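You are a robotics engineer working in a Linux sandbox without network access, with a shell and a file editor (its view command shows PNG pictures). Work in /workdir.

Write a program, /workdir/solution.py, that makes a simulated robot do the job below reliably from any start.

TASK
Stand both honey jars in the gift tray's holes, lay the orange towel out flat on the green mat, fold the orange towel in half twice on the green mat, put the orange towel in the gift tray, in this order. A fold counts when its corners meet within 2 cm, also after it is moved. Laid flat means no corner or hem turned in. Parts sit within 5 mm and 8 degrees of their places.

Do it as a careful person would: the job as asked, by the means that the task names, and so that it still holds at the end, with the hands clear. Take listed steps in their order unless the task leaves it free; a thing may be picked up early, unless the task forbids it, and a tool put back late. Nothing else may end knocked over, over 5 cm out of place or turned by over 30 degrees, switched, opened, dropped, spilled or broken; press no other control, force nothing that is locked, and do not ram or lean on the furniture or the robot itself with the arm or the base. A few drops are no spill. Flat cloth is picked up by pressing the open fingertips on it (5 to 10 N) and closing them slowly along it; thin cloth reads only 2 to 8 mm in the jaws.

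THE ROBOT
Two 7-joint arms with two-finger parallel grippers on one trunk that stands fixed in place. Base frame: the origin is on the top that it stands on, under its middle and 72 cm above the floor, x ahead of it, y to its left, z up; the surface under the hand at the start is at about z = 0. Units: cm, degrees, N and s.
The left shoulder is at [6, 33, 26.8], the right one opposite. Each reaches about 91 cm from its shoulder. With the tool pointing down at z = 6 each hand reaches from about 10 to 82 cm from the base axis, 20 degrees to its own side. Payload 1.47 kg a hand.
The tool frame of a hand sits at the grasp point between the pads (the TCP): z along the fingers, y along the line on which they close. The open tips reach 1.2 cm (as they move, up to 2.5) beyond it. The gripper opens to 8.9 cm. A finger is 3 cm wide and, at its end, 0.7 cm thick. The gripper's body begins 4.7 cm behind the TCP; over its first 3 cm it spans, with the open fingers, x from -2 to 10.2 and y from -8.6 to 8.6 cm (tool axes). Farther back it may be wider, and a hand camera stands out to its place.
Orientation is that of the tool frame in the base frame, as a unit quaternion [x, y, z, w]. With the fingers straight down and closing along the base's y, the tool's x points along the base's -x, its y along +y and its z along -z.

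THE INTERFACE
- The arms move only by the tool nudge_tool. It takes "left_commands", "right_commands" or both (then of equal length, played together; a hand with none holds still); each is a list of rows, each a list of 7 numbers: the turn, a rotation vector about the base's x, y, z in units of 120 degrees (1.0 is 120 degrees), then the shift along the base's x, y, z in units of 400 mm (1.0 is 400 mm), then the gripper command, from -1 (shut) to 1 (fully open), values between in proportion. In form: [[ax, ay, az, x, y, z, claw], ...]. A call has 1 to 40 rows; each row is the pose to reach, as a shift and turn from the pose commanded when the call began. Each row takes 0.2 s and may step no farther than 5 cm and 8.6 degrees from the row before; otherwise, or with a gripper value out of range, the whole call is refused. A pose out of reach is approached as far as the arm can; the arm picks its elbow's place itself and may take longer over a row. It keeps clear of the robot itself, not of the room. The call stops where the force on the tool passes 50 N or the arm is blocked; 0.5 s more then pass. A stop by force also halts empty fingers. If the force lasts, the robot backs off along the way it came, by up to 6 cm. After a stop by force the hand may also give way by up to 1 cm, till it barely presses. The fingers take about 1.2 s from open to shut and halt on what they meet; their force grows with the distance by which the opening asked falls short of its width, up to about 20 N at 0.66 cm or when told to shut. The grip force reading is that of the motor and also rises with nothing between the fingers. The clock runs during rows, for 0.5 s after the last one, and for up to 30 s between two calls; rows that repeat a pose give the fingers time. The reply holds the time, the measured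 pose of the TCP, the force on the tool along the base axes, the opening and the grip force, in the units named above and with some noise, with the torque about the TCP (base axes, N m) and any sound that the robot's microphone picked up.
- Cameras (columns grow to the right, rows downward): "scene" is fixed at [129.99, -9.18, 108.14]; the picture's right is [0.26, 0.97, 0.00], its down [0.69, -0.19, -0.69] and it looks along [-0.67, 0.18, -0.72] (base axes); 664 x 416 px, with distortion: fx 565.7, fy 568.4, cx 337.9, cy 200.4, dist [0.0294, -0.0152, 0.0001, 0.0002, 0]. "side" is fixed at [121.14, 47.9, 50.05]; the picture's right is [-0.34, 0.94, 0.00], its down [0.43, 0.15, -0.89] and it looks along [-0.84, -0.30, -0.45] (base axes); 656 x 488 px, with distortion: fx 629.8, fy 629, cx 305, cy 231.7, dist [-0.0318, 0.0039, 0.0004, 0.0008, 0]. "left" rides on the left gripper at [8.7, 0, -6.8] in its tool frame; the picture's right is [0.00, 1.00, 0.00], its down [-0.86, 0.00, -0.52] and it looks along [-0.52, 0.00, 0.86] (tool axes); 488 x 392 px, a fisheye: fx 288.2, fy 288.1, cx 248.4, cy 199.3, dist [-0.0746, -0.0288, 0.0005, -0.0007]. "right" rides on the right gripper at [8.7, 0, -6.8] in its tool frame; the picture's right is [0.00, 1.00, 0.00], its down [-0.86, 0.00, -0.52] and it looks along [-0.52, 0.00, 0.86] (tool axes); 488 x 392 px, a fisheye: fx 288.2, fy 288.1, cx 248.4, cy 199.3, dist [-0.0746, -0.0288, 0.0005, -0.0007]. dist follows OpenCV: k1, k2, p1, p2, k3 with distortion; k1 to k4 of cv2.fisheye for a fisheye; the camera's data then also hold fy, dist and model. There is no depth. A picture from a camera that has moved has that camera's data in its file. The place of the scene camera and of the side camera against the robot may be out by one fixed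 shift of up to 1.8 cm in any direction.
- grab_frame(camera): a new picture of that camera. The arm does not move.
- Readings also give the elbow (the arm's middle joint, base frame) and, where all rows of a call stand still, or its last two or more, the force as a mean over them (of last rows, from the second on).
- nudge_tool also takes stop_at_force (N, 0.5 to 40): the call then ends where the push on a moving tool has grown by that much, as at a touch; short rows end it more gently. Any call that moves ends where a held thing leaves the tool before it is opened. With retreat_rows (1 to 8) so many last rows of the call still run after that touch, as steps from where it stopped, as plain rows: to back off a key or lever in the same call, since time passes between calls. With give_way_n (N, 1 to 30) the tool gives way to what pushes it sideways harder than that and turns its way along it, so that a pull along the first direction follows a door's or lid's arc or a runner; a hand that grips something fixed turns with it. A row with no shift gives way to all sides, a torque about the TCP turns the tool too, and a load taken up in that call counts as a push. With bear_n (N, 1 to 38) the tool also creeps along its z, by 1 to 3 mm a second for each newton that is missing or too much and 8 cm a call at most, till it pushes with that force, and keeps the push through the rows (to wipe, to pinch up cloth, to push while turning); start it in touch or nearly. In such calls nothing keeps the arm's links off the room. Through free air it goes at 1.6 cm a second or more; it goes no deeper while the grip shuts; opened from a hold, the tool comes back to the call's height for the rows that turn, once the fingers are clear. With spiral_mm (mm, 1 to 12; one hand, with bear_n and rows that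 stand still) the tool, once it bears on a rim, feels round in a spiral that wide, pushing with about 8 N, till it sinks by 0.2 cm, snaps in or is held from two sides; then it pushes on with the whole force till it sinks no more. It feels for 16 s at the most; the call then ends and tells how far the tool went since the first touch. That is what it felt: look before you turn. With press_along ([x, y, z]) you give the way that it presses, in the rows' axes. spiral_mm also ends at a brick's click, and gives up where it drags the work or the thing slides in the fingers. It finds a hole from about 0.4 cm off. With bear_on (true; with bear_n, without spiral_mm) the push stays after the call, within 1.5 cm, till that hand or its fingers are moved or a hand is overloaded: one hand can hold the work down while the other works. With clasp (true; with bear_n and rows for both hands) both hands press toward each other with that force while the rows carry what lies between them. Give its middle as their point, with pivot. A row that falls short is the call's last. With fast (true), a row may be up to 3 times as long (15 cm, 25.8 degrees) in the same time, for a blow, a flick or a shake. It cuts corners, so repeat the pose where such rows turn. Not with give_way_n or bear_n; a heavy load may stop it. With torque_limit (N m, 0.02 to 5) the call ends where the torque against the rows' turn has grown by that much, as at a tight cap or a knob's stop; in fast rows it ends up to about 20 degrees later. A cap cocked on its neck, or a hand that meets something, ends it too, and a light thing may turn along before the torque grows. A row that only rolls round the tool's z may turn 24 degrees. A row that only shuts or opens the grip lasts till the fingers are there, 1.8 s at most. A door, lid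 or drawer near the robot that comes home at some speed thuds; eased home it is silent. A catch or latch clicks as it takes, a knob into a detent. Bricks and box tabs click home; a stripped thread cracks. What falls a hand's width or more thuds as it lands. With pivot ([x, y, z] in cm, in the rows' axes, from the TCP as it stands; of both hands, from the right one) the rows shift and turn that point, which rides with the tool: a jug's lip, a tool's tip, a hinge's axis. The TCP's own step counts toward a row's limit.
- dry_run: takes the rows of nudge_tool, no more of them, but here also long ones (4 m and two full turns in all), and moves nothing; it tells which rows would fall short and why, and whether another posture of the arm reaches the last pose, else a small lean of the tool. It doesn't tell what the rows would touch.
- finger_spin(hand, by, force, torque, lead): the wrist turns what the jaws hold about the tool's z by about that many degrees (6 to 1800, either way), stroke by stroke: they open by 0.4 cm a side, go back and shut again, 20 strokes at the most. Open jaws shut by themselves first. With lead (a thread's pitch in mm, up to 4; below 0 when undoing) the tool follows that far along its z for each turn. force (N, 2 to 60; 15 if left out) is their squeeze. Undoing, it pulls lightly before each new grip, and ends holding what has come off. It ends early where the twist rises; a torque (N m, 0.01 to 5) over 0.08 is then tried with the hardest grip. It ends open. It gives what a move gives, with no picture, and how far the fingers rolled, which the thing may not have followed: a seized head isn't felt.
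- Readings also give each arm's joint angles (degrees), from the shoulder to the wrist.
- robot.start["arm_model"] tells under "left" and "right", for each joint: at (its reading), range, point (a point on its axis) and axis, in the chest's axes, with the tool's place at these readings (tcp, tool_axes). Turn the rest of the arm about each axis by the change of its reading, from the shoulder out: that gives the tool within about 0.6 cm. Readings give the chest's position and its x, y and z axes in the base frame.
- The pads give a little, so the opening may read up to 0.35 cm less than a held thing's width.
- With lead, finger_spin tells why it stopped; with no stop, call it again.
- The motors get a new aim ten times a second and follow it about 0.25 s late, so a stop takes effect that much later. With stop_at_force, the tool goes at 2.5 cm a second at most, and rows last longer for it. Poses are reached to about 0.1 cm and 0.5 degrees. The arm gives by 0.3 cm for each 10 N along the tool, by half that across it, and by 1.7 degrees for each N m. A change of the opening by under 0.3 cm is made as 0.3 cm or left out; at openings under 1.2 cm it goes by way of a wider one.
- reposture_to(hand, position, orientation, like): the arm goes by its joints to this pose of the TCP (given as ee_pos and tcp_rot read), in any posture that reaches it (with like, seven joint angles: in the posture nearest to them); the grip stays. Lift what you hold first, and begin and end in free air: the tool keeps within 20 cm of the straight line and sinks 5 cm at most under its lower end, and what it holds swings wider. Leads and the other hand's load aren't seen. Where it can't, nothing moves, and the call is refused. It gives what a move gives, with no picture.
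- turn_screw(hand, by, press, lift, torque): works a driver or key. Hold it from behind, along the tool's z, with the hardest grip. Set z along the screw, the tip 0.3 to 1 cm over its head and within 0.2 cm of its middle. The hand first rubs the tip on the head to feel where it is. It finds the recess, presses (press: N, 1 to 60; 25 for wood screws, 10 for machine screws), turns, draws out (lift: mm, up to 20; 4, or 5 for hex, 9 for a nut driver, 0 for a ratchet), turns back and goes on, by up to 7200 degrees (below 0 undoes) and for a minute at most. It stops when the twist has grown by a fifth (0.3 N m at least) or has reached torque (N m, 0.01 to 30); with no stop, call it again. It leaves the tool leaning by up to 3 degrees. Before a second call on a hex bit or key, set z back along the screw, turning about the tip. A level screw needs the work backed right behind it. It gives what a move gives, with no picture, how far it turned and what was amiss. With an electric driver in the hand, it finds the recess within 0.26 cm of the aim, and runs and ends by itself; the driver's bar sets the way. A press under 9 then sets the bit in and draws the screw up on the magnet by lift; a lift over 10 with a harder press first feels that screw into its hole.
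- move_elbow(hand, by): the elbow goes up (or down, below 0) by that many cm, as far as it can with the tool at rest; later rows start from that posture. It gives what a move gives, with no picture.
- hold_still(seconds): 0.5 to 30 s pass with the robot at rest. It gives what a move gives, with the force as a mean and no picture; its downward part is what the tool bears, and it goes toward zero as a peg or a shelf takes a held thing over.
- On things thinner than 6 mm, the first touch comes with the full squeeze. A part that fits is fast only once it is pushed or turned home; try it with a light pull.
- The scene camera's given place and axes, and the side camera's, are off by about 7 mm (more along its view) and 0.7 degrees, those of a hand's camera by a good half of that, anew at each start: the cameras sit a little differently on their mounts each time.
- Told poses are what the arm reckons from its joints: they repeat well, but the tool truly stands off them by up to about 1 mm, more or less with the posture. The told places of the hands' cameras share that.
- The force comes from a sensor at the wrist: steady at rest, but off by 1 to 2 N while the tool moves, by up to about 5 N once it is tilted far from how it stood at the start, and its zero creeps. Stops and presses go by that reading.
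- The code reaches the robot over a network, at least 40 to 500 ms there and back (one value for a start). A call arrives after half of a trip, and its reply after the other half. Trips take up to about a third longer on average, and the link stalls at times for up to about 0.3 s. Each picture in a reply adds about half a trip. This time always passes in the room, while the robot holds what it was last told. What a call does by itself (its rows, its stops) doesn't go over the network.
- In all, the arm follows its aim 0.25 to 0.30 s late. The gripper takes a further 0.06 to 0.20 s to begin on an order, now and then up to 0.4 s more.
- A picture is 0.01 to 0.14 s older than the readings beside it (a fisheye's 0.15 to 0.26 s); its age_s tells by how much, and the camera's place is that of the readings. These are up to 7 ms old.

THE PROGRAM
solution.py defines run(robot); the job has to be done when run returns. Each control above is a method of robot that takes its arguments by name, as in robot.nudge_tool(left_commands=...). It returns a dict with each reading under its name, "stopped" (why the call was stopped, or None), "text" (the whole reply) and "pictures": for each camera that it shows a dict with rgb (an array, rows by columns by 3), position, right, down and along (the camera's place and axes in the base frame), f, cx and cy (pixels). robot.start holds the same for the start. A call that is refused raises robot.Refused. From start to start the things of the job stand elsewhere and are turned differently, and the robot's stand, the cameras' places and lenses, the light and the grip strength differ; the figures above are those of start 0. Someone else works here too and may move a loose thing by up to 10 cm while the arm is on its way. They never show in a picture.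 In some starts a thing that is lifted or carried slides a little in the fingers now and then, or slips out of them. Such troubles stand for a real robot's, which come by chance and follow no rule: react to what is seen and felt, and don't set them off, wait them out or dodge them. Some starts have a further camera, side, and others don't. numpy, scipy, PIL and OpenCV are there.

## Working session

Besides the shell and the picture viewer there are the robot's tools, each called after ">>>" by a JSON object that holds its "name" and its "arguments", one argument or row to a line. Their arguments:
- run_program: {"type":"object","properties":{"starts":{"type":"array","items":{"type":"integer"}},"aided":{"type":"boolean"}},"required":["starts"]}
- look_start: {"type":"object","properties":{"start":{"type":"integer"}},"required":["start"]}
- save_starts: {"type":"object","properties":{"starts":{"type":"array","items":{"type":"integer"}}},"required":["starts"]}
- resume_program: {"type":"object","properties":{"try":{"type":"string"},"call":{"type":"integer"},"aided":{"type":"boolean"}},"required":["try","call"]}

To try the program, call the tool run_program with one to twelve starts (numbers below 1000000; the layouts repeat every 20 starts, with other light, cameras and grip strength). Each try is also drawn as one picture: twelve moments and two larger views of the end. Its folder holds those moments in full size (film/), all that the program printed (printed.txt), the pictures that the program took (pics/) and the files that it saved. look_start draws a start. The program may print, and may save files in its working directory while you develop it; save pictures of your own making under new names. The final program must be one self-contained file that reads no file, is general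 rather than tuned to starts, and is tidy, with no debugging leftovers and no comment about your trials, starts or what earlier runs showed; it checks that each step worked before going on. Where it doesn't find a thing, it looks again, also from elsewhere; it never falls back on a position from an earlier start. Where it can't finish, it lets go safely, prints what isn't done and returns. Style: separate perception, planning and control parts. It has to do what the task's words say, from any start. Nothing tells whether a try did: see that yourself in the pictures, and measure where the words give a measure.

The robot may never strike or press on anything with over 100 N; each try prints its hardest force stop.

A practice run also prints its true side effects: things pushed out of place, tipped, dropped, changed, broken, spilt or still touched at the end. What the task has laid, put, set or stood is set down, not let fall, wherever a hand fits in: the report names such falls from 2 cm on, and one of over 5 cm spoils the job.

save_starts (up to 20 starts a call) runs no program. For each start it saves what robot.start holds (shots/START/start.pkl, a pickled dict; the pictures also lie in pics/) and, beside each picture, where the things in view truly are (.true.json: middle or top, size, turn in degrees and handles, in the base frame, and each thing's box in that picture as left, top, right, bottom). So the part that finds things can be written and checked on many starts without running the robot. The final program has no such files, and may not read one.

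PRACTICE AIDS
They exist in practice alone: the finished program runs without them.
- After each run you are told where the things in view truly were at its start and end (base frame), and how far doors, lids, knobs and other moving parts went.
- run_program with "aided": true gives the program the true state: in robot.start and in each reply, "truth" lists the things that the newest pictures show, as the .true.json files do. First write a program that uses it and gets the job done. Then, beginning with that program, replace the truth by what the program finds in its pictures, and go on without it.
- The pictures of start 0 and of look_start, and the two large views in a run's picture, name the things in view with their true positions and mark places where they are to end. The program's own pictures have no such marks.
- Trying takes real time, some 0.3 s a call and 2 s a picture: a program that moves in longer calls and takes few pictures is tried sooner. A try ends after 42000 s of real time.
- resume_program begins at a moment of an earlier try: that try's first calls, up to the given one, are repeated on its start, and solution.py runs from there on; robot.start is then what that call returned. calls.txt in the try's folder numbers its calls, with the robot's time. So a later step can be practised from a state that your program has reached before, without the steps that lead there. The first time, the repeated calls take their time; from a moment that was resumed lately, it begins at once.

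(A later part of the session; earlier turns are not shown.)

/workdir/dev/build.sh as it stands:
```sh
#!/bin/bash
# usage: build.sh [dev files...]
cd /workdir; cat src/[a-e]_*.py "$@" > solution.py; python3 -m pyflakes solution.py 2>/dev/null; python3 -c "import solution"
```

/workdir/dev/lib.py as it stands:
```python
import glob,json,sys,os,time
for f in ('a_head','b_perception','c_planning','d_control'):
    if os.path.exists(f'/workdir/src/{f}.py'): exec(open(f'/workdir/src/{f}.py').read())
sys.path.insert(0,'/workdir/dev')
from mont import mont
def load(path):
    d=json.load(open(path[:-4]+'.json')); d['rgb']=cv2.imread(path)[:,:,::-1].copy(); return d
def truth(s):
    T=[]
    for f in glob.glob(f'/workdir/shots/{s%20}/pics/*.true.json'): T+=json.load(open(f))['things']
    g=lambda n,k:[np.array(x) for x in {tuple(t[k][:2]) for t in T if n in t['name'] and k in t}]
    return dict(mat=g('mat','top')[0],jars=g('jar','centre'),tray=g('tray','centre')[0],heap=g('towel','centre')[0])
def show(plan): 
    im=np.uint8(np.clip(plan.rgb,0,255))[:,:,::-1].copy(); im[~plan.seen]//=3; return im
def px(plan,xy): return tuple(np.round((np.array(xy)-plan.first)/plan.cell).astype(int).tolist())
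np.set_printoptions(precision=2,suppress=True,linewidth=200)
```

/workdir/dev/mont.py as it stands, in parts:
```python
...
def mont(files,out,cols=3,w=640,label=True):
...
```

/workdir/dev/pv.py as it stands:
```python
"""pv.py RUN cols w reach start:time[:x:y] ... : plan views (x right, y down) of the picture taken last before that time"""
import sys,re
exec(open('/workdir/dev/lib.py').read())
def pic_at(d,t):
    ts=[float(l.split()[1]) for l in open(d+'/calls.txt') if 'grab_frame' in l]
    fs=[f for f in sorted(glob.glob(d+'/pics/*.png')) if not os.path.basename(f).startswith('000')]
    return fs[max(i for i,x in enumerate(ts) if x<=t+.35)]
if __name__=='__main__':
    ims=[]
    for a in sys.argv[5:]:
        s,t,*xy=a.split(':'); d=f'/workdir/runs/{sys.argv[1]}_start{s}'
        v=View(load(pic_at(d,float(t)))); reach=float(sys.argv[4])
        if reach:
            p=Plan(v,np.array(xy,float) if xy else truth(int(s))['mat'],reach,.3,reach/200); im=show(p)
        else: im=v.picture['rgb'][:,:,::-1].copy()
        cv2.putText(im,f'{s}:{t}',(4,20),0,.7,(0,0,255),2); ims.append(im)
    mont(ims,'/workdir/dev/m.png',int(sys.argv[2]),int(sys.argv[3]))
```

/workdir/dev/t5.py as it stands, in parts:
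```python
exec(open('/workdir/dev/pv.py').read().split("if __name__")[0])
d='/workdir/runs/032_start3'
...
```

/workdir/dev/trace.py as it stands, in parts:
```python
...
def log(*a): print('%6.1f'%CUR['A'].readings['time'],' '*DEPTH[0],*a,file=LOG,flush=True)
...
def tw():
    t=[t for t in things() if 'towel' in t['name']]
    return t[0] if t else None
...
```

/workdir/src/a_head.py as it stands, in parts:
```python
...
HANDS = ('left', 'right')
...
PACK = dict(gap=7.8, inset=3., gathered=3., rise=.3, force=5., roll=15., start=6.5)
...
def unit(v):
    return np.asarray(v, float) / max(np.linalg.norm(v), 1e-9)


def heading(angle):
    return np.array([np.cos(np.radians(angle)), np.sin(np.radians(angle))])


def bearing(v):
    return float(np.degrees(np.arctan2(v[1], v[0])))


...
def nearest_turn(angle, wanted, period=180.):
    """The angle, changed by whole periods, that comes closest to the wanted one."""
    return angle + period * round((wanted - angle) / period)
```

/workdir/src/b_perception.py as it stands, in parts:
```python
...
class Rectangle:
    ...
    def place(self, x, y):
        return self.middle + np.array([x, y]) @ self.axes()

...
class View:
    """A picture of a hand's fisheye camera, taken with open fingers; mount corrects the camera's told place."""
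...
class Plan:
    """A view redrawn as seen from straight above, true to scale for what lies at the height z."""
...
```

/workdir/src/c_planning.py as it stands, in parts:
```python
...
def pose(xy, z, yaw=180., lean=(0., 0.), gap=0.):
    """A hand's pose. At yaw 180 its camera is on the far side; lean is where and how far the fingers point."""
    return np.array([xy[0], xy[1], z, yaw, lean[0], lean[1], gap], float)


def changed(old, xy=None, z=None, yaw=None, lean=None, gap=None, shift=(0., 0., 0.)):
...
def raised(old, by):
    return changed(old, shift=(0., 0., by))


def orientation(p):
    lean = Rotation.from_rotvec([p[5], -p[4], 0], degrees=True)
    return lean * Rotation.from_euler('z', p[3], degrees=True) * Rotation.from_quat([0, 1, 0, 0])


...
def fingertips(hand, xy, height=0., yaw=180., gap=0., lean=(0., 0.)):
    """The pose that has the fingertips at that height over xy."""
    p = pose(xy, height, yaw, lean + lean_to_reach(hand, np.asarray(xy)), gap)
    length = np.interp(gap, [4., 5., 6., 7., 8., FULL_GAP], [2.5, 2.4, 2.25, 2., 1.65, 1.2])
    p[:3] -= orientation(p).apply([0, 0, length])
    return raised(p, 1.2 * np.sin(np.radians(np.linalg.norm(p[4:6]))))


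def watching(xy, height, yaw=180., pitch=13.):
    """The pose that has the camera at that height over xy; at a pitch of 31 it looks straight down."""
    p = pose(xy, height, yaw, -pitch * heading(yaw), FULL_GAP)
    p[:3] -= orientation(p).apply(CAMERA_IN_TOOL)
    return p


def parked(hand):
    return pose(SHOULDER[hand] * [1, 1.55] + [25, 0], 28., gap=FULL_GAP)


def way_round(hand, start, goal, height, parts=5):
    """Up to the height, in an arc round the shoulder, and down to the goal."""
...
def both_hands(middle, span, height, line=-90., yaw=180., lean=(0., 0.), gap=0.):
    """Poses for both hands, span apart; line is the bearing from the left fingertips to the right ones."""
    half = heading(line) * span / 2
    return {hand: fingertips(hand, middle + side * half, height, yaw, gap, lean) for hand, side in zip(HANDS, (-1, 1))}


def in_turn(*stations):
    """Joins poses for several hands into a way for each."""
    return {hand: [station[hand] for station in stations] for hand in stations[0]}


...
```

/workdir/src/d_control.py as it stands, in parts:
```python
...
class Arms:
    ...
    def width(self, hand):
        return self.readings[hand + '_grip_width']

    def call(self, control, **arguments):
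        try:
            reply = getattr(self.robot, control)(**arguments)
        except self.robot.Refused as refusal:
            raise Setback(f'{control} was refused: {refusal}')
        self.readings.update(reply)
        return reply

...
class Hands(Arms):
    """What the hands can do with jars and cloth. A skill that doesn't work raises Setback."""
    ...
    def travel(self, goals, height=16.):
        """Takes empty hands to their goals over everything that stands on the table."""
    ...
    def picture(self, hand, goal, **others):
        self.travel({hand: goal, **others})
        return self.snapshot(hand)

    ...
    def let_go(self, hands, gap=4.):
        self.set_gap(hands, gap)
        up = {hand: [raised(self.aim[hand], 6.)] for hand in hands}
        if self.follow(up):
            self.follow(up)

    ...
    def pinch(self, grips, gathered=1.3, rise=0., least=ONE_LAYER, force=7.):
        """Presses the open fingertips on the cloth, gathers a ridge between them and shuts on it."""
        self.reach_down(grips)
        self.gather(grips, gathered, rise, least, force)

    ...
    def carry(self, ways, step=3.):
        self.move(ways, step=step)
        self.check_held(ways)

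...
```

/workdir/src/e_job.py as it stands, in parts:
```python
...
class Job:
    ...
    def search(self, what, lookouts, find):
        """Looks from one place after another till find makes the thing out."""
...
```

```bash
cd /workdir && grep -h "flaw" runs/033_start{3,7,29,31}/log.txt | uniq | awk '{printf "%s:%s ",$1,$3}'; echo; python3 - <<'EOF'
import json
for s in (3,7,29,31):
    for l in open(f'/workdir/runs/033_start{s}/data.jsonl'):
        d=json.loads(l)
        if d['tag']=='rect' and d['flaw']>1.2 and d['flaw']<5: print(s,round(d['t']),d['flaw'],d['C'],d['open'])
EOF
```

```text
263.2:0.98 657.9:4.16 713.7:4.01 769.4:3.98 293.2:1.77 343.9:1.42 396.2:1.40 583.5:1.85 351.2:0.83 647.8:1.36 700.4:1.35 753.1:1.30 500.3:2.75 552.8:1.72 604.6:1.77 
3 658 4.159101393726561 [[56.9, 25.6, 0.1], [31.1, 20.3, 0.6], [26.7, -18.2, 0.1], [57.3, -16.8, 0.1]] 0.97
3 714 4.009201710804656 [[57.0, 25.2, 0.1], [30.9, 20.2, 0.6], [26.1, -18.4, 0.1], [56.9, -17.9, 0.1]] 0.96
3 769 3.984356612541111 [[57.3, 25.1, 0.1], [31.1, 20.1, 0.6], [26.3, -18.4, 0.1], [57.2, -18.1, 0.1]] 0.98
7 293 1.7701779705425302 [[45.1, 32.8, 0.3], [13.6, 33.1, 0.1], [13.4, -9.9, 0.1], [44.5, -9.1, 0.1]] 0.98
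7 344 1.4174611255150318 [[45.4, 32.9, 0.1], [13.9, 33.1, 0.1], [13.5, -10.3, 0.1], [44.9, -9.9, 0.1]] 1.0
7 396 1.4047555774093627 [[45.5, 32.8, 0.1], [14.0, 33.3, 0.1], [13.2, -10.2, 0.1], [44.7, -10.1, 0.1]] 1.0
7 584 1.8522587006033904 [[44.6, -9.6, 0.4], [13.5, -9.3, 0.1], [13.9, 32.8, 0.5], [44.2, 32.5, 1.0]] 0.98
29 334 2.993094143116168 [[57.0, 34.7, -10.8], [35.4, 37.1, 0.1], [31.9, -5.0, 0.1], [55.2, -5.9, -6.7]] 0.72
29 648 1.3598019942675057 [[52.6, -7.7, 0.1], [21.4, -7.9, 0.1], [24.3, 34.1, 1.8], [52.0, 33.6, 0.3]] 0.99
29 700 1.3530618649881265 [[52.9, -8.1, 0.1], [21.5, -8.0, 0.1], [24.6, 34.2, 1.9], [53.2, 33.9, 0.4]] 0.99
29 753 1.297480458220678 [[52.9, -8.1, 0.2], [21.4, -8.0, 0.1], [24.2, 34.1, 1.9], [53.0, 34.5, 0.2]] 0.99
31 500 2.754535710486112 [[25.6, 33.8, 0.1], [56.0, 34.5, 0.7], [58.7, -6.7, 1.8], [31.0, -6.4, 0.1]] 0.95
31 553 1.7197465441173907 [[28.1, 34.9, 0.2], [58.9, 32.8, 0.7], [57.1, -9.6, 0.6], [27.6, -6.6, 0.1]] 0.98
31 605 1.7719788186887004 [[27.0, 35.0, 0.1], [57.8, 33.8, 0.7], [57.4, -8.7, 0.7], [27.5, -6.4, 0.1]] 0.99
```

```bash
cd /workdir && python3 dev/pv.py 033 3 500 27 3:769 7:396:28:12 29:753 31:605 0:498 1:244
```

```text
(no output)
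```

View /workdir/dev/m.png

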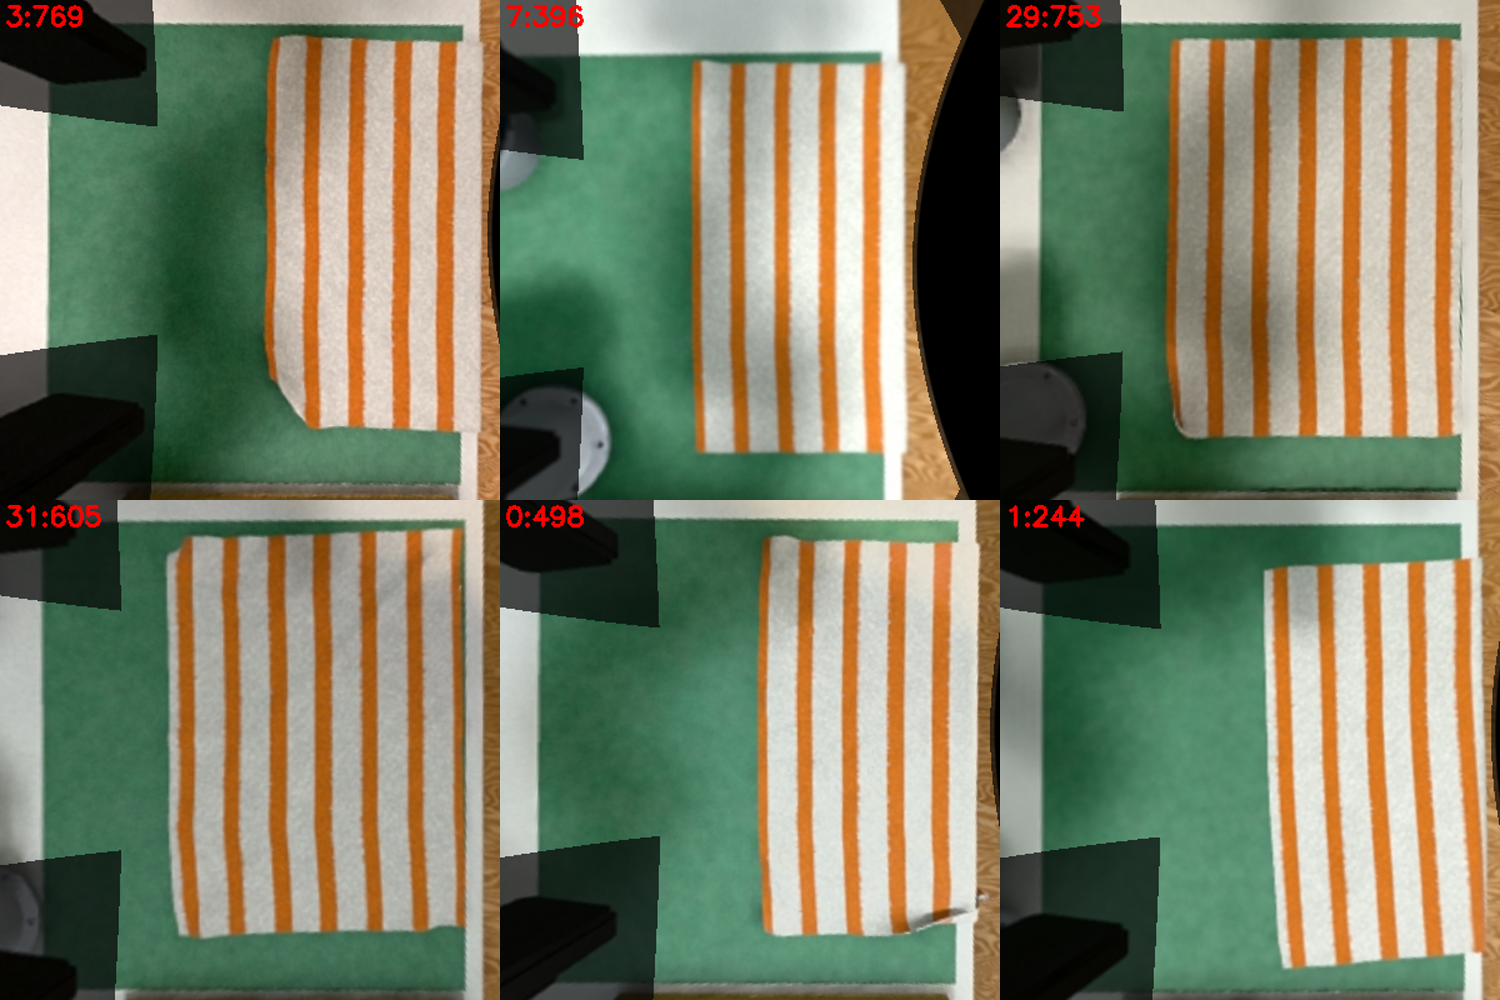

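```bash
cd /workdir && python3 - <<'EOF'
import json,numpy as np
np.set_printoptions(precision=1,suppress=True,linewidth=200)
for s,a,b in ((3,615,720),(29,610,705),(31,505,560)):
    print('start',s)
    for l in open(f'runs/033_start{s}/data.jsonl'):
        d=json.loads(l)
        if a<=d['t']<=b and d['tag']=='carry': print('  ',round(d['t']),str(d['C']).replace(' ',''),'L',np.array(d['tips']['left']),'R',np.array(d['tips']['right']))
EOF
which gcc g++ cc clang; python3 -c "import mujoco" ; python3 -c "import numba"; nproc
```

```text
start 3
   624 [[29.5,17.6,33.9],[30.3,22.8,13.1],[25.7,-15.7,8.0],[30.0,-9.0,33.2]] L [30.  17.5 34.1] R [30.  -8.5 34. ]
   628 [[29.9,21.3,32.4],[29.5,24.6,10.9],[28.4,-15.7,5.4],[30.5,-14.8,31.6]] L [30.4 21.3 32.5] R [ 30.5 -14.2  32.5]
   634 [[69.5,21.2,0.7],[49.0,22.6,0.4],[42.4,-15.6,0.1],[70.0,-14.7,-0.1]] L [70.  21.1  0.8] R [ 69.9 -14.2   0.8]
   683 [[42.4,25.6,18.4],[33.1,20.6,0.7],[29.7,-17.9,0.1],[42.9,-16.8,18.6]] L [42.1 23.7 20. ] R [ 42.2 -15.7  20. ]
   685 [[30.9,25.2,28.9],[31.7,22.0,6.4],[29.7,-17.8,3.9],[31.3,-17.4,29.1]] L [30.5 23.2 30.5] R [ 30.5 -16.3  30.5]
   690 [[68.2,25.1,-0.8],[45.9,20.4,0.4],[41.6,-18.5,0.1],[68.8,-17.3,-0.6]] L [67.8 23.2  0.8] R [ 68.  -16.2   0.8]
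start 29
   613 [[30.2,0.5,32.7],[28.7,-5.3,10.7],[23.1,33.3,12.3],[30.2,27.6,34.1]] L [30.  27.6 34.1] R [30.   1.6 34. ]
   618 [[21.0,-5.3,31.5],[16.9,-7.0,8.1],[17.1,34.5,11.1],[20.5,31.8,32.9]] L [20.4 31.7 32.9] R [20.4 -4.7 32.4]
   624 [[60.4,-5.1,-0.1],[32.5,-6.2,0.1],[36.0,35.9,1.7],[60.0,31.7,0.9]] L [59.8 31.7  0.8] R [59.8 -4.4  0.8]
   668 [[37.2,-8.1,16.6],[25.0,-7.5,0.1],[27.3,34.6,2.0],[37.5,34.2,17.1]] L [36.6 33.1 20. ] R [36.7 -6.4 19.9]
   671 [[21.1,-7.8,27.3],[18.6,-7.2,4.8],[17.4,35.1,7.6],[20.9,34.5,27.8]] L [20.4 33.4 30.9] R [20.3 -6.2 30.6]
   676 [[55.6,-7.8,-1.3],[32.5,-7.8,0.1],[35.1,34.7,1.9],[57.3,34.5,-1.9]] L [57.8 33.3  0.8] R [57.9 -6.2  0.7]
start 31
   520 [[29.3,34.4,0.1],[43.6,34.1,18.4],[44.6,-7.9,19.3],[33.7,-6.4,0.1]] L [42.1 33.3 20. ] R [42.2 -5.3 20. ]
   522 [[22.7,34.3,4.0],[27.0,33.5,28.9],[27.9,-8.4,29.8],[27.0,-5.9,6.6]] L [25.6 32.8 30.5] R [25.5 -5.8 30.5]
   528 [[36.3,34.4,0.1],[64.6,33.4,-0.7],[65.5,-8.3,0.2],[39.5,-7.0,0.1]] L [63.  32.9  0.9] R [63.  -5.8  0.8]
2which: no gcc in (/usr/local/sbin:/usr/local/bin:/usr/sbin:/usr/bin:/sbin:/bin)
which: no g++ in (/usr/local/sbin:/usr/local/bin:/usr/sbin:/usr/bin:/sbin:/bin)
which: no cc in (/usr/local/sbin:/usr/local/bin:/usr/sbin:/usr/bin:/sbin:/bin)
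which: no clang in (/usr/local/sbin:/usr/local/bin:/usr/sbin:/usr/bin:/sbin:/bin)
Traceback (most recent call last):
  File "<string>", line 1, in <module>
    import numba
ModuleNotFoundError: No module named 'numba'
```

```bash
cd /workdir && cat > dev/st.py <<'EOF'
import re,sys,glob,json,numpy as np
fs=sorted(glob.glob(f'/workdir/runs/{sys.argv[1]}_start*/log.txt'),key=lambda f:int(f.split('start')[-1].split('/')[0]))
for f in fs:
    out=[]
    for l in open(f):
        w=l.split()
        if len(w)>2 and w[1]=='stretch':
            C=np.array(json.loads(re.search(r'C(\[\[.*?\]\]) o',l).group(1)))
            H={h:(np.array(json.loads(p))-[0,0,2.5],float(x)) for h,p,x in re.findall(r'([lr])(\[[-\d.,]+\]) w(-?[\d.]+)',l)}
            s=''
            for h in 'lr':
                d=np.linalg.norm(C-H[h][0],axis=1); s+='c%d:%.0f/w%d '%(d.argmin(),d.min(),H[h][1]*100)
            out.append('@%s S%.0f %s'%(w[0].split('.')[0],float(w[2]),s))
    print(f.split('start')[-1].split('/')[0],'| '.join(out))
EOF
python3 dev/st.py 033
```

```text
0 @227 S42 c0:0/w28 c2:5/w44 | @274 S43 c0:0/w28 c2:1/w40 | @320 S42 c0:0/w28 c2:5/w24 | @366 S45 c0:1/w28 c2:2/w24 | @406 S36 c0:1/w24 c3:1/w28 
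1 @176 S50 c0:1/w19 c2:1/w17 | @215 S38 c1:0/w28 c2:1/w17 | @502 S44 c1:1/w28 c3:1/w31 | @547 S43 c1:1/w28 c3:1/w41 | @663 S44 c3:2/w24 c1:3/w41 | @708 S45 c3:2/w24 c1:1/w53 
3 @199 S45 c0:0/w28 c2:1/w31 | @233 S36 c0:0/w25 c3:1/w25 | @591 S45 c0:1/w31 c2:1/w37 | @626 S35 c0:1/w28 c3:1/w28 
7 @223 S49 c0:3/w24 c2:1/w17 | @262 S39 c0:3/w24 c3:1/w28 | @488 S45 c3:1/w31 c1:1/w36 | @550 S35 c3:1/w36 c0:0/w28 
14 @202 S48 c0:1/w15 c2:0/w32 | @239 S35 c0:1/w15 c3:2/w36 | @443 S41 c0:0/w25 c3:10/w25 | @489 S43 c0:0/w25 c2:6/w21 | @595 S41 c3:13/w21 c0:3/w28 | @636 S40 c3:13/w21 c0:2/w28 | @677 S41 c3:13/w21 c0:2/w36 | @719 S43 c3:13/w21 c0:3/w87 
16 
19 @194 S46 c0:7/w88 c2:2/w23 | @239 S40 c0:7/w88 c3:1/w28 
22 @212 S49 c0:1/w27 c2:1/w35 | @291 S41 c2:2/w20 c1:7/w31 | @334 S53 c2:2/w20 c0:1/w16 | @445 S39 c3:2/w27 c1:8/w35 | @491 S40 c3:2/w27 c1:1/w43 | @533 S40 c3:2/w27 c1:3/w31 | @575 S41 c3:2/w27 c1:6/w121 | @695 S40 c1:1/w39 c3:8/w27 | @737 S42 c1:1/w39 c3:1/w31 | @782 S41 c1:1/w35 c3:2/w35 
29 @282 S46 c0:1/w27 c2:0/w27 | @319 S35 c0:1/w24 c3:1/w27 | @579 S47 c2:2/w93 c0:2/w27 | @616 S36 c3:0/w36 c0:1/w24 
31 @290 S44 c2:5/w27 c0:1/w33 | @335 S43 c2:5/w27 c0:3/w21 | @431 S47 c0:0/w33 c2:1/w36 | @470 S33 c1:2/w27 c2:1/w36 
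```

```bash
cd /workdir && python3 - <<'EOF'
import json,glob
f=sorted(glob.glob('shots/0/pics/*scene*.true.json'))[0]
d=json.load(open(f)); print(d.keys())
for t in d['things']: print(t)
EOF
ls runs/033_start29; ls runs/033_start29/film | head -20; cat runs/033_start29/printed.txt | head; grep -c . runs/033_start29/calls.txt; sed -n 130,134p runs/033_start29/calls.txt | cut -c1-300
```

```text
dict_keys(['time_s', 'things'])
{'name': 'little honey jar', 'centre': [42.1, 20.3, 3.8], 'size': [5.2, 5.2, 7.6], 'yaw': 66.0, 'tilt': 0, 'foot_top_z': [0.0, 7.6], 'box': [346, 208, 368, 243]}
{'name': 'little honey jar', 'centre': [42.7, 30.6, 3.8], 'size': [5.2, 5.2, 7.6], 'yaw': 115.0, 'tilt': 0, 'foot_top_z': [0.0, 7.6], 'box': [386, 202, 408, 236]}
{'name': 'orange towel', 'centre': [49.5, -22.0, 2.1], 'corners': [[42.9, -31.1, 3.9], [61.4, -16.7, 0.7], [53.9, -10.2, 2.0], [38.7, -31.2, 0.6]], 'top_z': 5.6, 'own_corners': [[38.7, -31.2, 0.6], [40.2, -22.8, 0.1], [61.4, -16.7, 0.7], [45.2, -26.2, 5.6]], 'lies_open': 0.2, 'box': [141, 263, 242, 335]}
{'name': 'green mat', 'top': [40.0, 10.5, 0.0], 'size': [51.0, 46.0], 'yaw': 90.0}
{'name': 'gift tray', 'top': [47.5, 48.0, 0.5], 'size': [20.4, 27.5], 'yaw': 90.0}
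{'name': 'gift tray', 'centre': [44.0, 48.0, 1.8], 'size': [22.0, 36.0, 3.6], 'yaw': 90.0, 'tilt': 0, 'foot_top_z': [0.0, 3.6], 'box': [397, 157, 538, 284]}
calls.txt
data.jsonl
film
film.png
log.txt
pics
printed.txt
solution.py
00_0s.png
01_26s.png
02_66s.png
03_103s.png
04_131s.png
05_173s.png
06_253s.png
07_320s.png
08_396s.png
09_505s.png
10_700s.png
11_789s.png
300
130 316.7 s nudge_tool
131 319.8 s nudge_tool
132 321.5 s nudge_tool
133 327.0 s nudge_tool
134 328.1 s nudge_tool
```

```bash
cd /workdir && python3 dev/pv.py 033 3 500 0 29:356 29:392 29:423 3:268 3:303 3:335 0:585 1:316 1:347
```

```text
(no output)
```

View /workdir/dev/m.png

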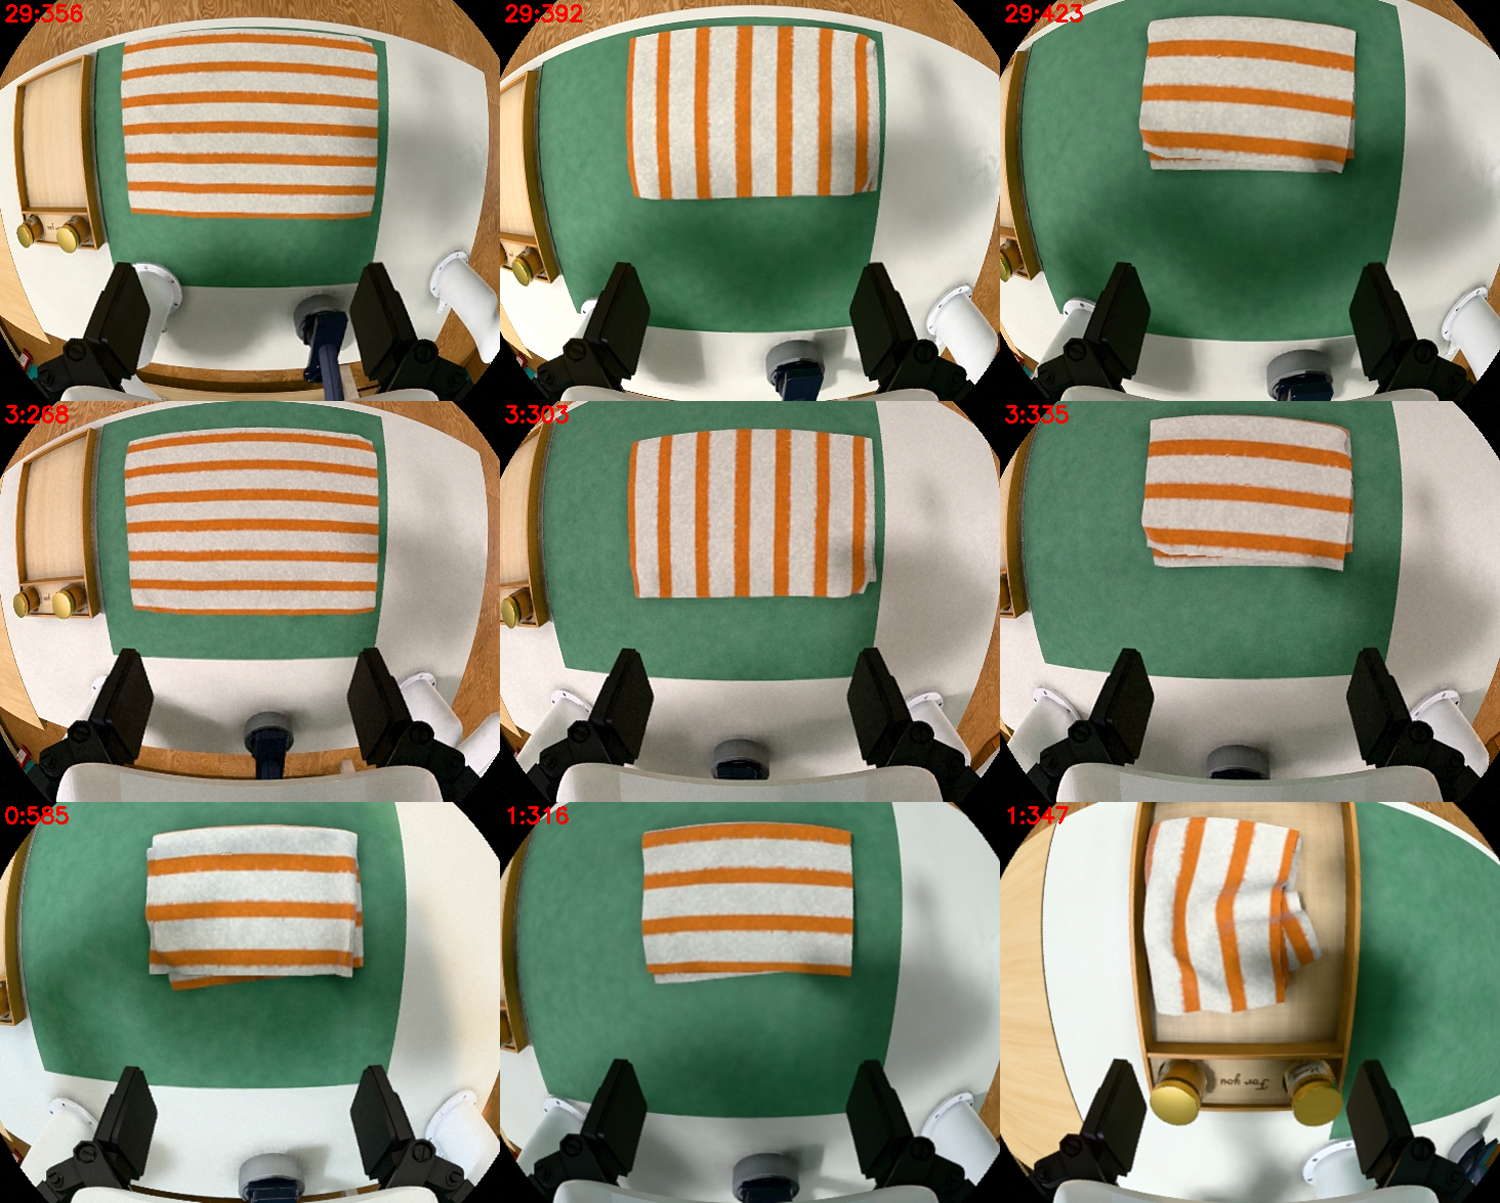

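```bash
cd /workdir && cat > dev/zc.py <<'EOF'
"""zc.py RUN cols reach start:time:x:y ... zoomed plan views with the true corners marked (from the nearest record)"""
exec(open('/workdir/dev/pv.py').read().split("if __name__")[0])
ims=[]; reach=float(sys.argv[3])
for a in sys.argv[4:]:
    s,t,*xy=a.split(':'); d=f'/workdir/runs/{sys.argv[1]}_start{s}'
    R=[json.loads(l) for l in open(d+'/data.jsonl')]; r=min((r for r in R if r['C']),key=lambda r:abs(r['t']-float(t)))
    C=np.array(r['C']); c=np.array(xy,float) if len(xy)==2 else C[int(xy[0]),:2]
    v=View(load(pic_at(d,float(t)))); p=Plan(v,c,reach,.3,reach/150); im=show(p)
    for i,q in enumerate(C): cv2.circle(im,px(p,q[:2]),3,(255,0,0),-1); cv2.putText(im,str(i),px(p,q[:2]+.2),0,.5,(255,0,0),1)
    cv2.putText(im,a,(4,16),0,.55,(0,0,255),2); ims.append(im)
mont(ims,'/workdir/dev/m.png',int(sys.argv[2]),300)
EOF
python3 dev/zc.py 033 4 5 29:353:0 29:353:1 29:353:2 29:353:3 3:265:0 3:265:1 3:265:2 3:265:3 3:302:0 3:302:1 3:334:0 29:423:0
```

```text
(no output)
```

View /workdir/dev/m.png

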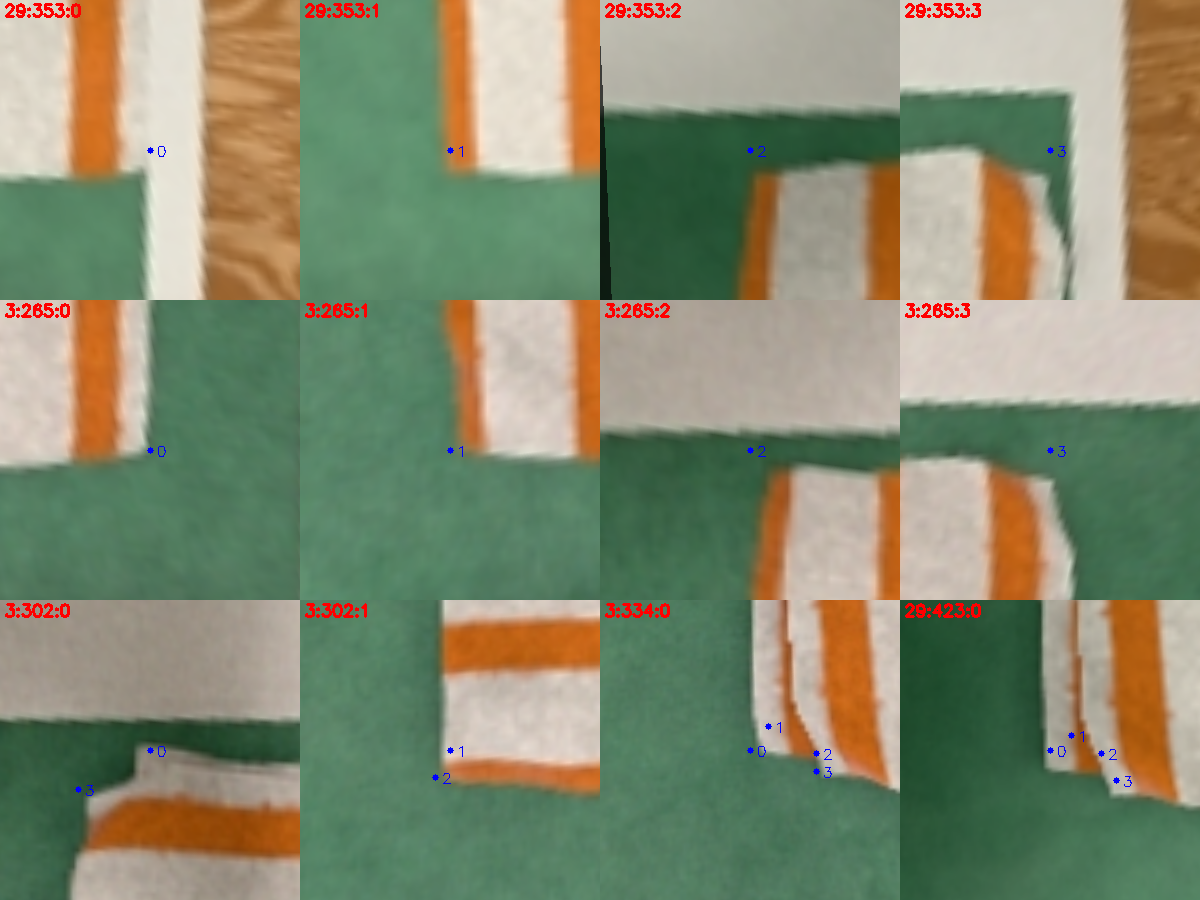

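```bash
cd /workdir
awk '$2>274 && $2<284' runs/033_start1/calls.txt; awk '$2>309 && $2<316' runs/033_start1/calls.txt
cat > dev/y1.py <<'EOF'

# ---- sweep of the second fold and the packing from a once-folded state, by the truth
def TC(): return np.array(tw()['own_corners'])
def spread4(C): return max(np.linalg.norm(a-b) for a in C for b in C)
def show(tag):
    C=TC(); A=CUR['A']; log(tag,str(C.tolist()).replace(' ',''),'max %.1f'%spread4(C),'o',tw()['lies_open'],'top',tw()['top_z'],'w %.2f %.2f'%(A.width('left'),A.width('right')))
def next_params():
    Q=json.load(open('/workdir/dev/queue.json')); p=Q.pop(0); json.dump(Q,open('/workdir/dev/queue.json','w')); return p
def lay_way(start,end,hanging,roll0,roll1,drag):
    length,along,drop=np.linalg.norm(end-start),unit(end-start),hanging+1.2
    spare=max(length-drop,drag)
    for part in np.linspace(0,1,9):
        done=min(part*drop+spare*np.interp(part,[0,.25,1],[0,.6,1]),length)
        yield start+along*done,hanging+2.-part*drop,-along*np.interp(part,[0,.45,1],[roll0,roll0,roll1])
def tips_at(xy,h,yaw,lean,gap=0.):
    p=pose(xy,h,yaw,lean,gap); p[:3]-=orientation(p).apply([0,0,2.5]); return raised(p,.7*np.sin(np.radians(np.linalg.norm(lean))))
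def two(xy,span,h,yaw,lean):
    return {hand:tips_at(xy+[0,s*span/2],h,yaw,lean) for hand,s in zip(HANDS,(1,-1))}
def fold2(H,P,mat):
    C=TC(); hem=C[:,:2].mean(0); sheet=Rectangle(hem+[10.85,0],0.,np.array([21.7,31.5]))
    span=sheet.size[0]-2*P.get('inset',1.3); hanging=P.get('hanging',13.6)
    H.pinch(both_hands(sheet.place(0.,P['offset']),span,0.,0.,180.,gap=P.get('gap',7.8)),P.get('gathered',2.),.4,.3,P.get('force',5.)); show('gather')
    y=mat[1]-8.; far=mat[0]+23
    crease=np.array([min(far-20.,36.),y]); start=crease+[hanging+1.2+P.get('spare',4.),0]
    if P.get('comb'): start=np.array([mat[0]+29.,y])
    turning=np.linspace([*sheet.middle,0.],[*start,-90.],7)
    H.carry(in_turn(*[both_hands(np.array(xy),span,hanging+3.5,line,line+180.) for *xy,line in turning])); show('hang')
    if P.get('comb'):
        r=np.array([P['roll1'],0.])
        way=[two(start,span,hanging+3.5,90.,r),two(start,span,4.,90.,r),two(start-[6,0],span,3.,90.,r),two(crease,span,1.,90.,r)]
    else: way=[two(xy,span,h,90.,lean) for xy,h,lean in lay_way(start,crease,hanging,P['roll0'],P['roll1'],0.)]
    H.carry(in_turn(way[0],way[0])); show('rolled')
    H.carry(in_turn(*way[1:]),step=2.); show('laid')
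    H.let_go(HANDS,3.); show('F2')
    return crease
def pack3(H,P,closed,tray):
    C=TC(); opened=C[:,:2].mean(0); d=unit(opened-closed)
    gap=P.get('pgap',6.); at=closed+d*(gap/2+P.get('pin',0.))
    yaw=nearest_turn(bearing(d)+90.,135.)
    H.travel({'right':parked('right')})
    H.pinch({'left':fingertips('left',at,0.,yaw,gap)},P.get('pgathered',2.),.3,.25,5.); show('pgather')
    turn=90.; d2=heading(bearing(d)+turn); yaw+=turn; hang=P.get('phang',23.5)
    end=tray-d2*(13.3-P.get('pend',3.)); start=end+d2*(hang+1.2+P.get('pspare',3.))
    way=[tips_at(xy,h+.8,yaw,lean) for xy,h,lean in lay_way(start,end,hang,P.get('proll0',0.),P.get('proll1',20.),0.)]
    H.carry({'left':[changed(H.aim['left'],xy=at+d*12,z=hang+8)]},step=2.5); show('phang')
    H.carry({'left':way_round('left',H.aim['left'],way[0],hang+9.)+[way[0]]*3},step=2.5); show('pstart')
    H.carry({'left':way},step=2.); show('plaid')
    H.let_go(['left'],3.5); show('PACK')
    H.picture('left',watching(tray,30.))
def _run(robot):
    H=Hands(robot); P=next_params(); log('P',P); H.call('hold_still',seconds=.5)
    mat=np.array([35.,10.5]); tray=mat+[7.5,37.5]
    try:
        crease=fold2(H,P,mat)
        H.picture('left',watching(crease+[6,0],30.),right=parked('right'))
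        if P.get('pack'): pack3(H,P,crease+[-2.8,-10.85],tray)
    except Setback as e: log('!!',e)
EOF
echo '[{"offset":0.3,"roll0":60,"roll1":35,"pack":1}]' > dev/queue.json
cat > dev/l.sh <<'EOF'
#!/bin/bash
# l.sh N : experiment lines of the last N tries
cd /workdir; for d in $(ls -d runs/* | tail -n $1); do echo "== $d"; grep -E "^ *[0-9.]+ +(P|gather \[|hang|rolled|laid|F1|F2|pgather|phang|pstart|plaid|PACK|!!|stop:|iron|flat)|Error" $d/log.txt | grep -E "${2:-.}" | cut -c1-200; done
EOF
chmod +x dev/l.sh; dev/build.sh dev/trace.py dev/y1.py
```

```text
117 280.1 s nudge_tool
118 280.1 s grab_frame
129 312.6 s nudge_tool
130 312.7 s grab_frame
```

>>> {"name": "resume_program", "arguments": {
  "try": "033_start1",
  "call": 118,
  "aided": true
}}

```text
start 1: the program ran to its end; ended at 352 s after 26 calls; force stops 0; side effects: none; picture: runs/034_start1/film.png
truly, at the start (base frame, cm): little honey jar middle [32.7, 19.0, 3.8], turned 65.0 degrees; little honey jar middle [39.1, 28.3, 3.8], turned 114.0 degrees; orange towel middle [44.5, -22.0, 2.1], its own corners [[33.7, -31.2, 0.6], [35.2, -22.8, 0.1], [56.4, -16.7, 0.7], [40.2, -26.2, 5.6]], 20% lying open; green mat top [35.0, 10.5, 0.0], turned 90.0 degrees; gift tray top [42.5, 48.0, 0.5], turned 90.0 degrees; gift tray middle [39.0, 48.0, 1.8], turned 90.0 degrees
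truly, at the end (base frame, cm): little honey jar middle [24.8, 40.8, 4.3], turned 114.0 degrees; little honey jar middle [24.9, 54.8, 4.3], turned 157.0 degrees; orange towel middle [43.6, 46.6, 1.4], its own corners [[34.1, 54.8, 0.6], [34.6, 52.7, 1.0], [33.1, 49.7, 0.6], [32.8, 51.2, 0.7]], 24% lying open; green mat top [35.0, 10.5, 0.0], turned 90.0 degrees; gift tray top [42.5, 48.0, 0.5], turned 90.0 degrees; gift tray middle [39.0, 48.0, 1.8], turned 90.0 degrees
```

```bash
cd /workdir && dev/l.sh 1
```

```text
== runs/034_start1
 280.1  P {'offset': 0.3, 'roll0': 60, 'roll1': 35, 'pack': 1}
 294.1  gather [[29.5,13.8,0.1],[30.6,-9.1,0.3],[30.5,-9.1,1.1],[29.2,12.3,0.3]] max 22.9 o 0.39 top 5.8 w 0.48 0.43
 299.4  hang [[53.7,13.6,4.4],[53.1,12.9,4.6],[52.6,13.1,4.6],[54.4,14.0,6.4]] max 2.7 o 0.06 top 20.1 w 0.48 0.43
 303.9  rolled [[55.0,13.7,4.8],[54.4,13.0,3.7],[54.0,13.4,3.6],[56.9,14.2,7.0]] max 4.5 o 0.1 top 17.9 w 0.48 0.41
 307.8  laid [[48.3,13.8,0.6],[48.5,13.4,0.6],[47.6,13.6,0.1],[46.9,14.2,0.8]] max 1.8 o 0.25 top 3.7 w 0.48 0.41
 309.8  F2 [[48.4,13.8,0.6],[48.6,13.4,0.6],[47.7,13.6,0.1],[47.0,14.2,0.7]] max 1.8 o 0.26 top 2.5 w 2.95 3.00
 329.2  pgather [[47.2,10.8,0.6],[47.3,10.4,0.6],[46.4,10.7,0.1],[45.8,11.1,0.8]] max 1.7 o 0.23 top 5.4 w 0.41 8.88
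 332.2  phang [[41.3,3.1,7.9],[41.7,1.7,8.1],[38.0,4.7,7.2],[40.9,6.9,9.1]] max 5.4 o 0.09 top 31.7 w 0.41 8.88
 339.4  pstart [[29.0,58.3,5.1],[29.6,58.0,5.5],[28.1,53.6,4.5],[24.8,58.0,6.3]] max 5.8 o 0.1 top 29.0 w 0.41 8.88
 345.0  plaid [[34.2,54.7,0.6],[34.7,52.6,1.1],[33.1,49.7,0.6],[32.9,51.1,0.8]] max 5.1 o 0.23 top 4.3 w 0.36 8.88
 347.0  PACK [[34.1,54.8,0.6],[34.6,52.7,1.0],[33.1,49.7,0.6],[32.8,51.2,0.7]] max 5.2 o 0.24 top 4.1 w 3.48 8.88
```

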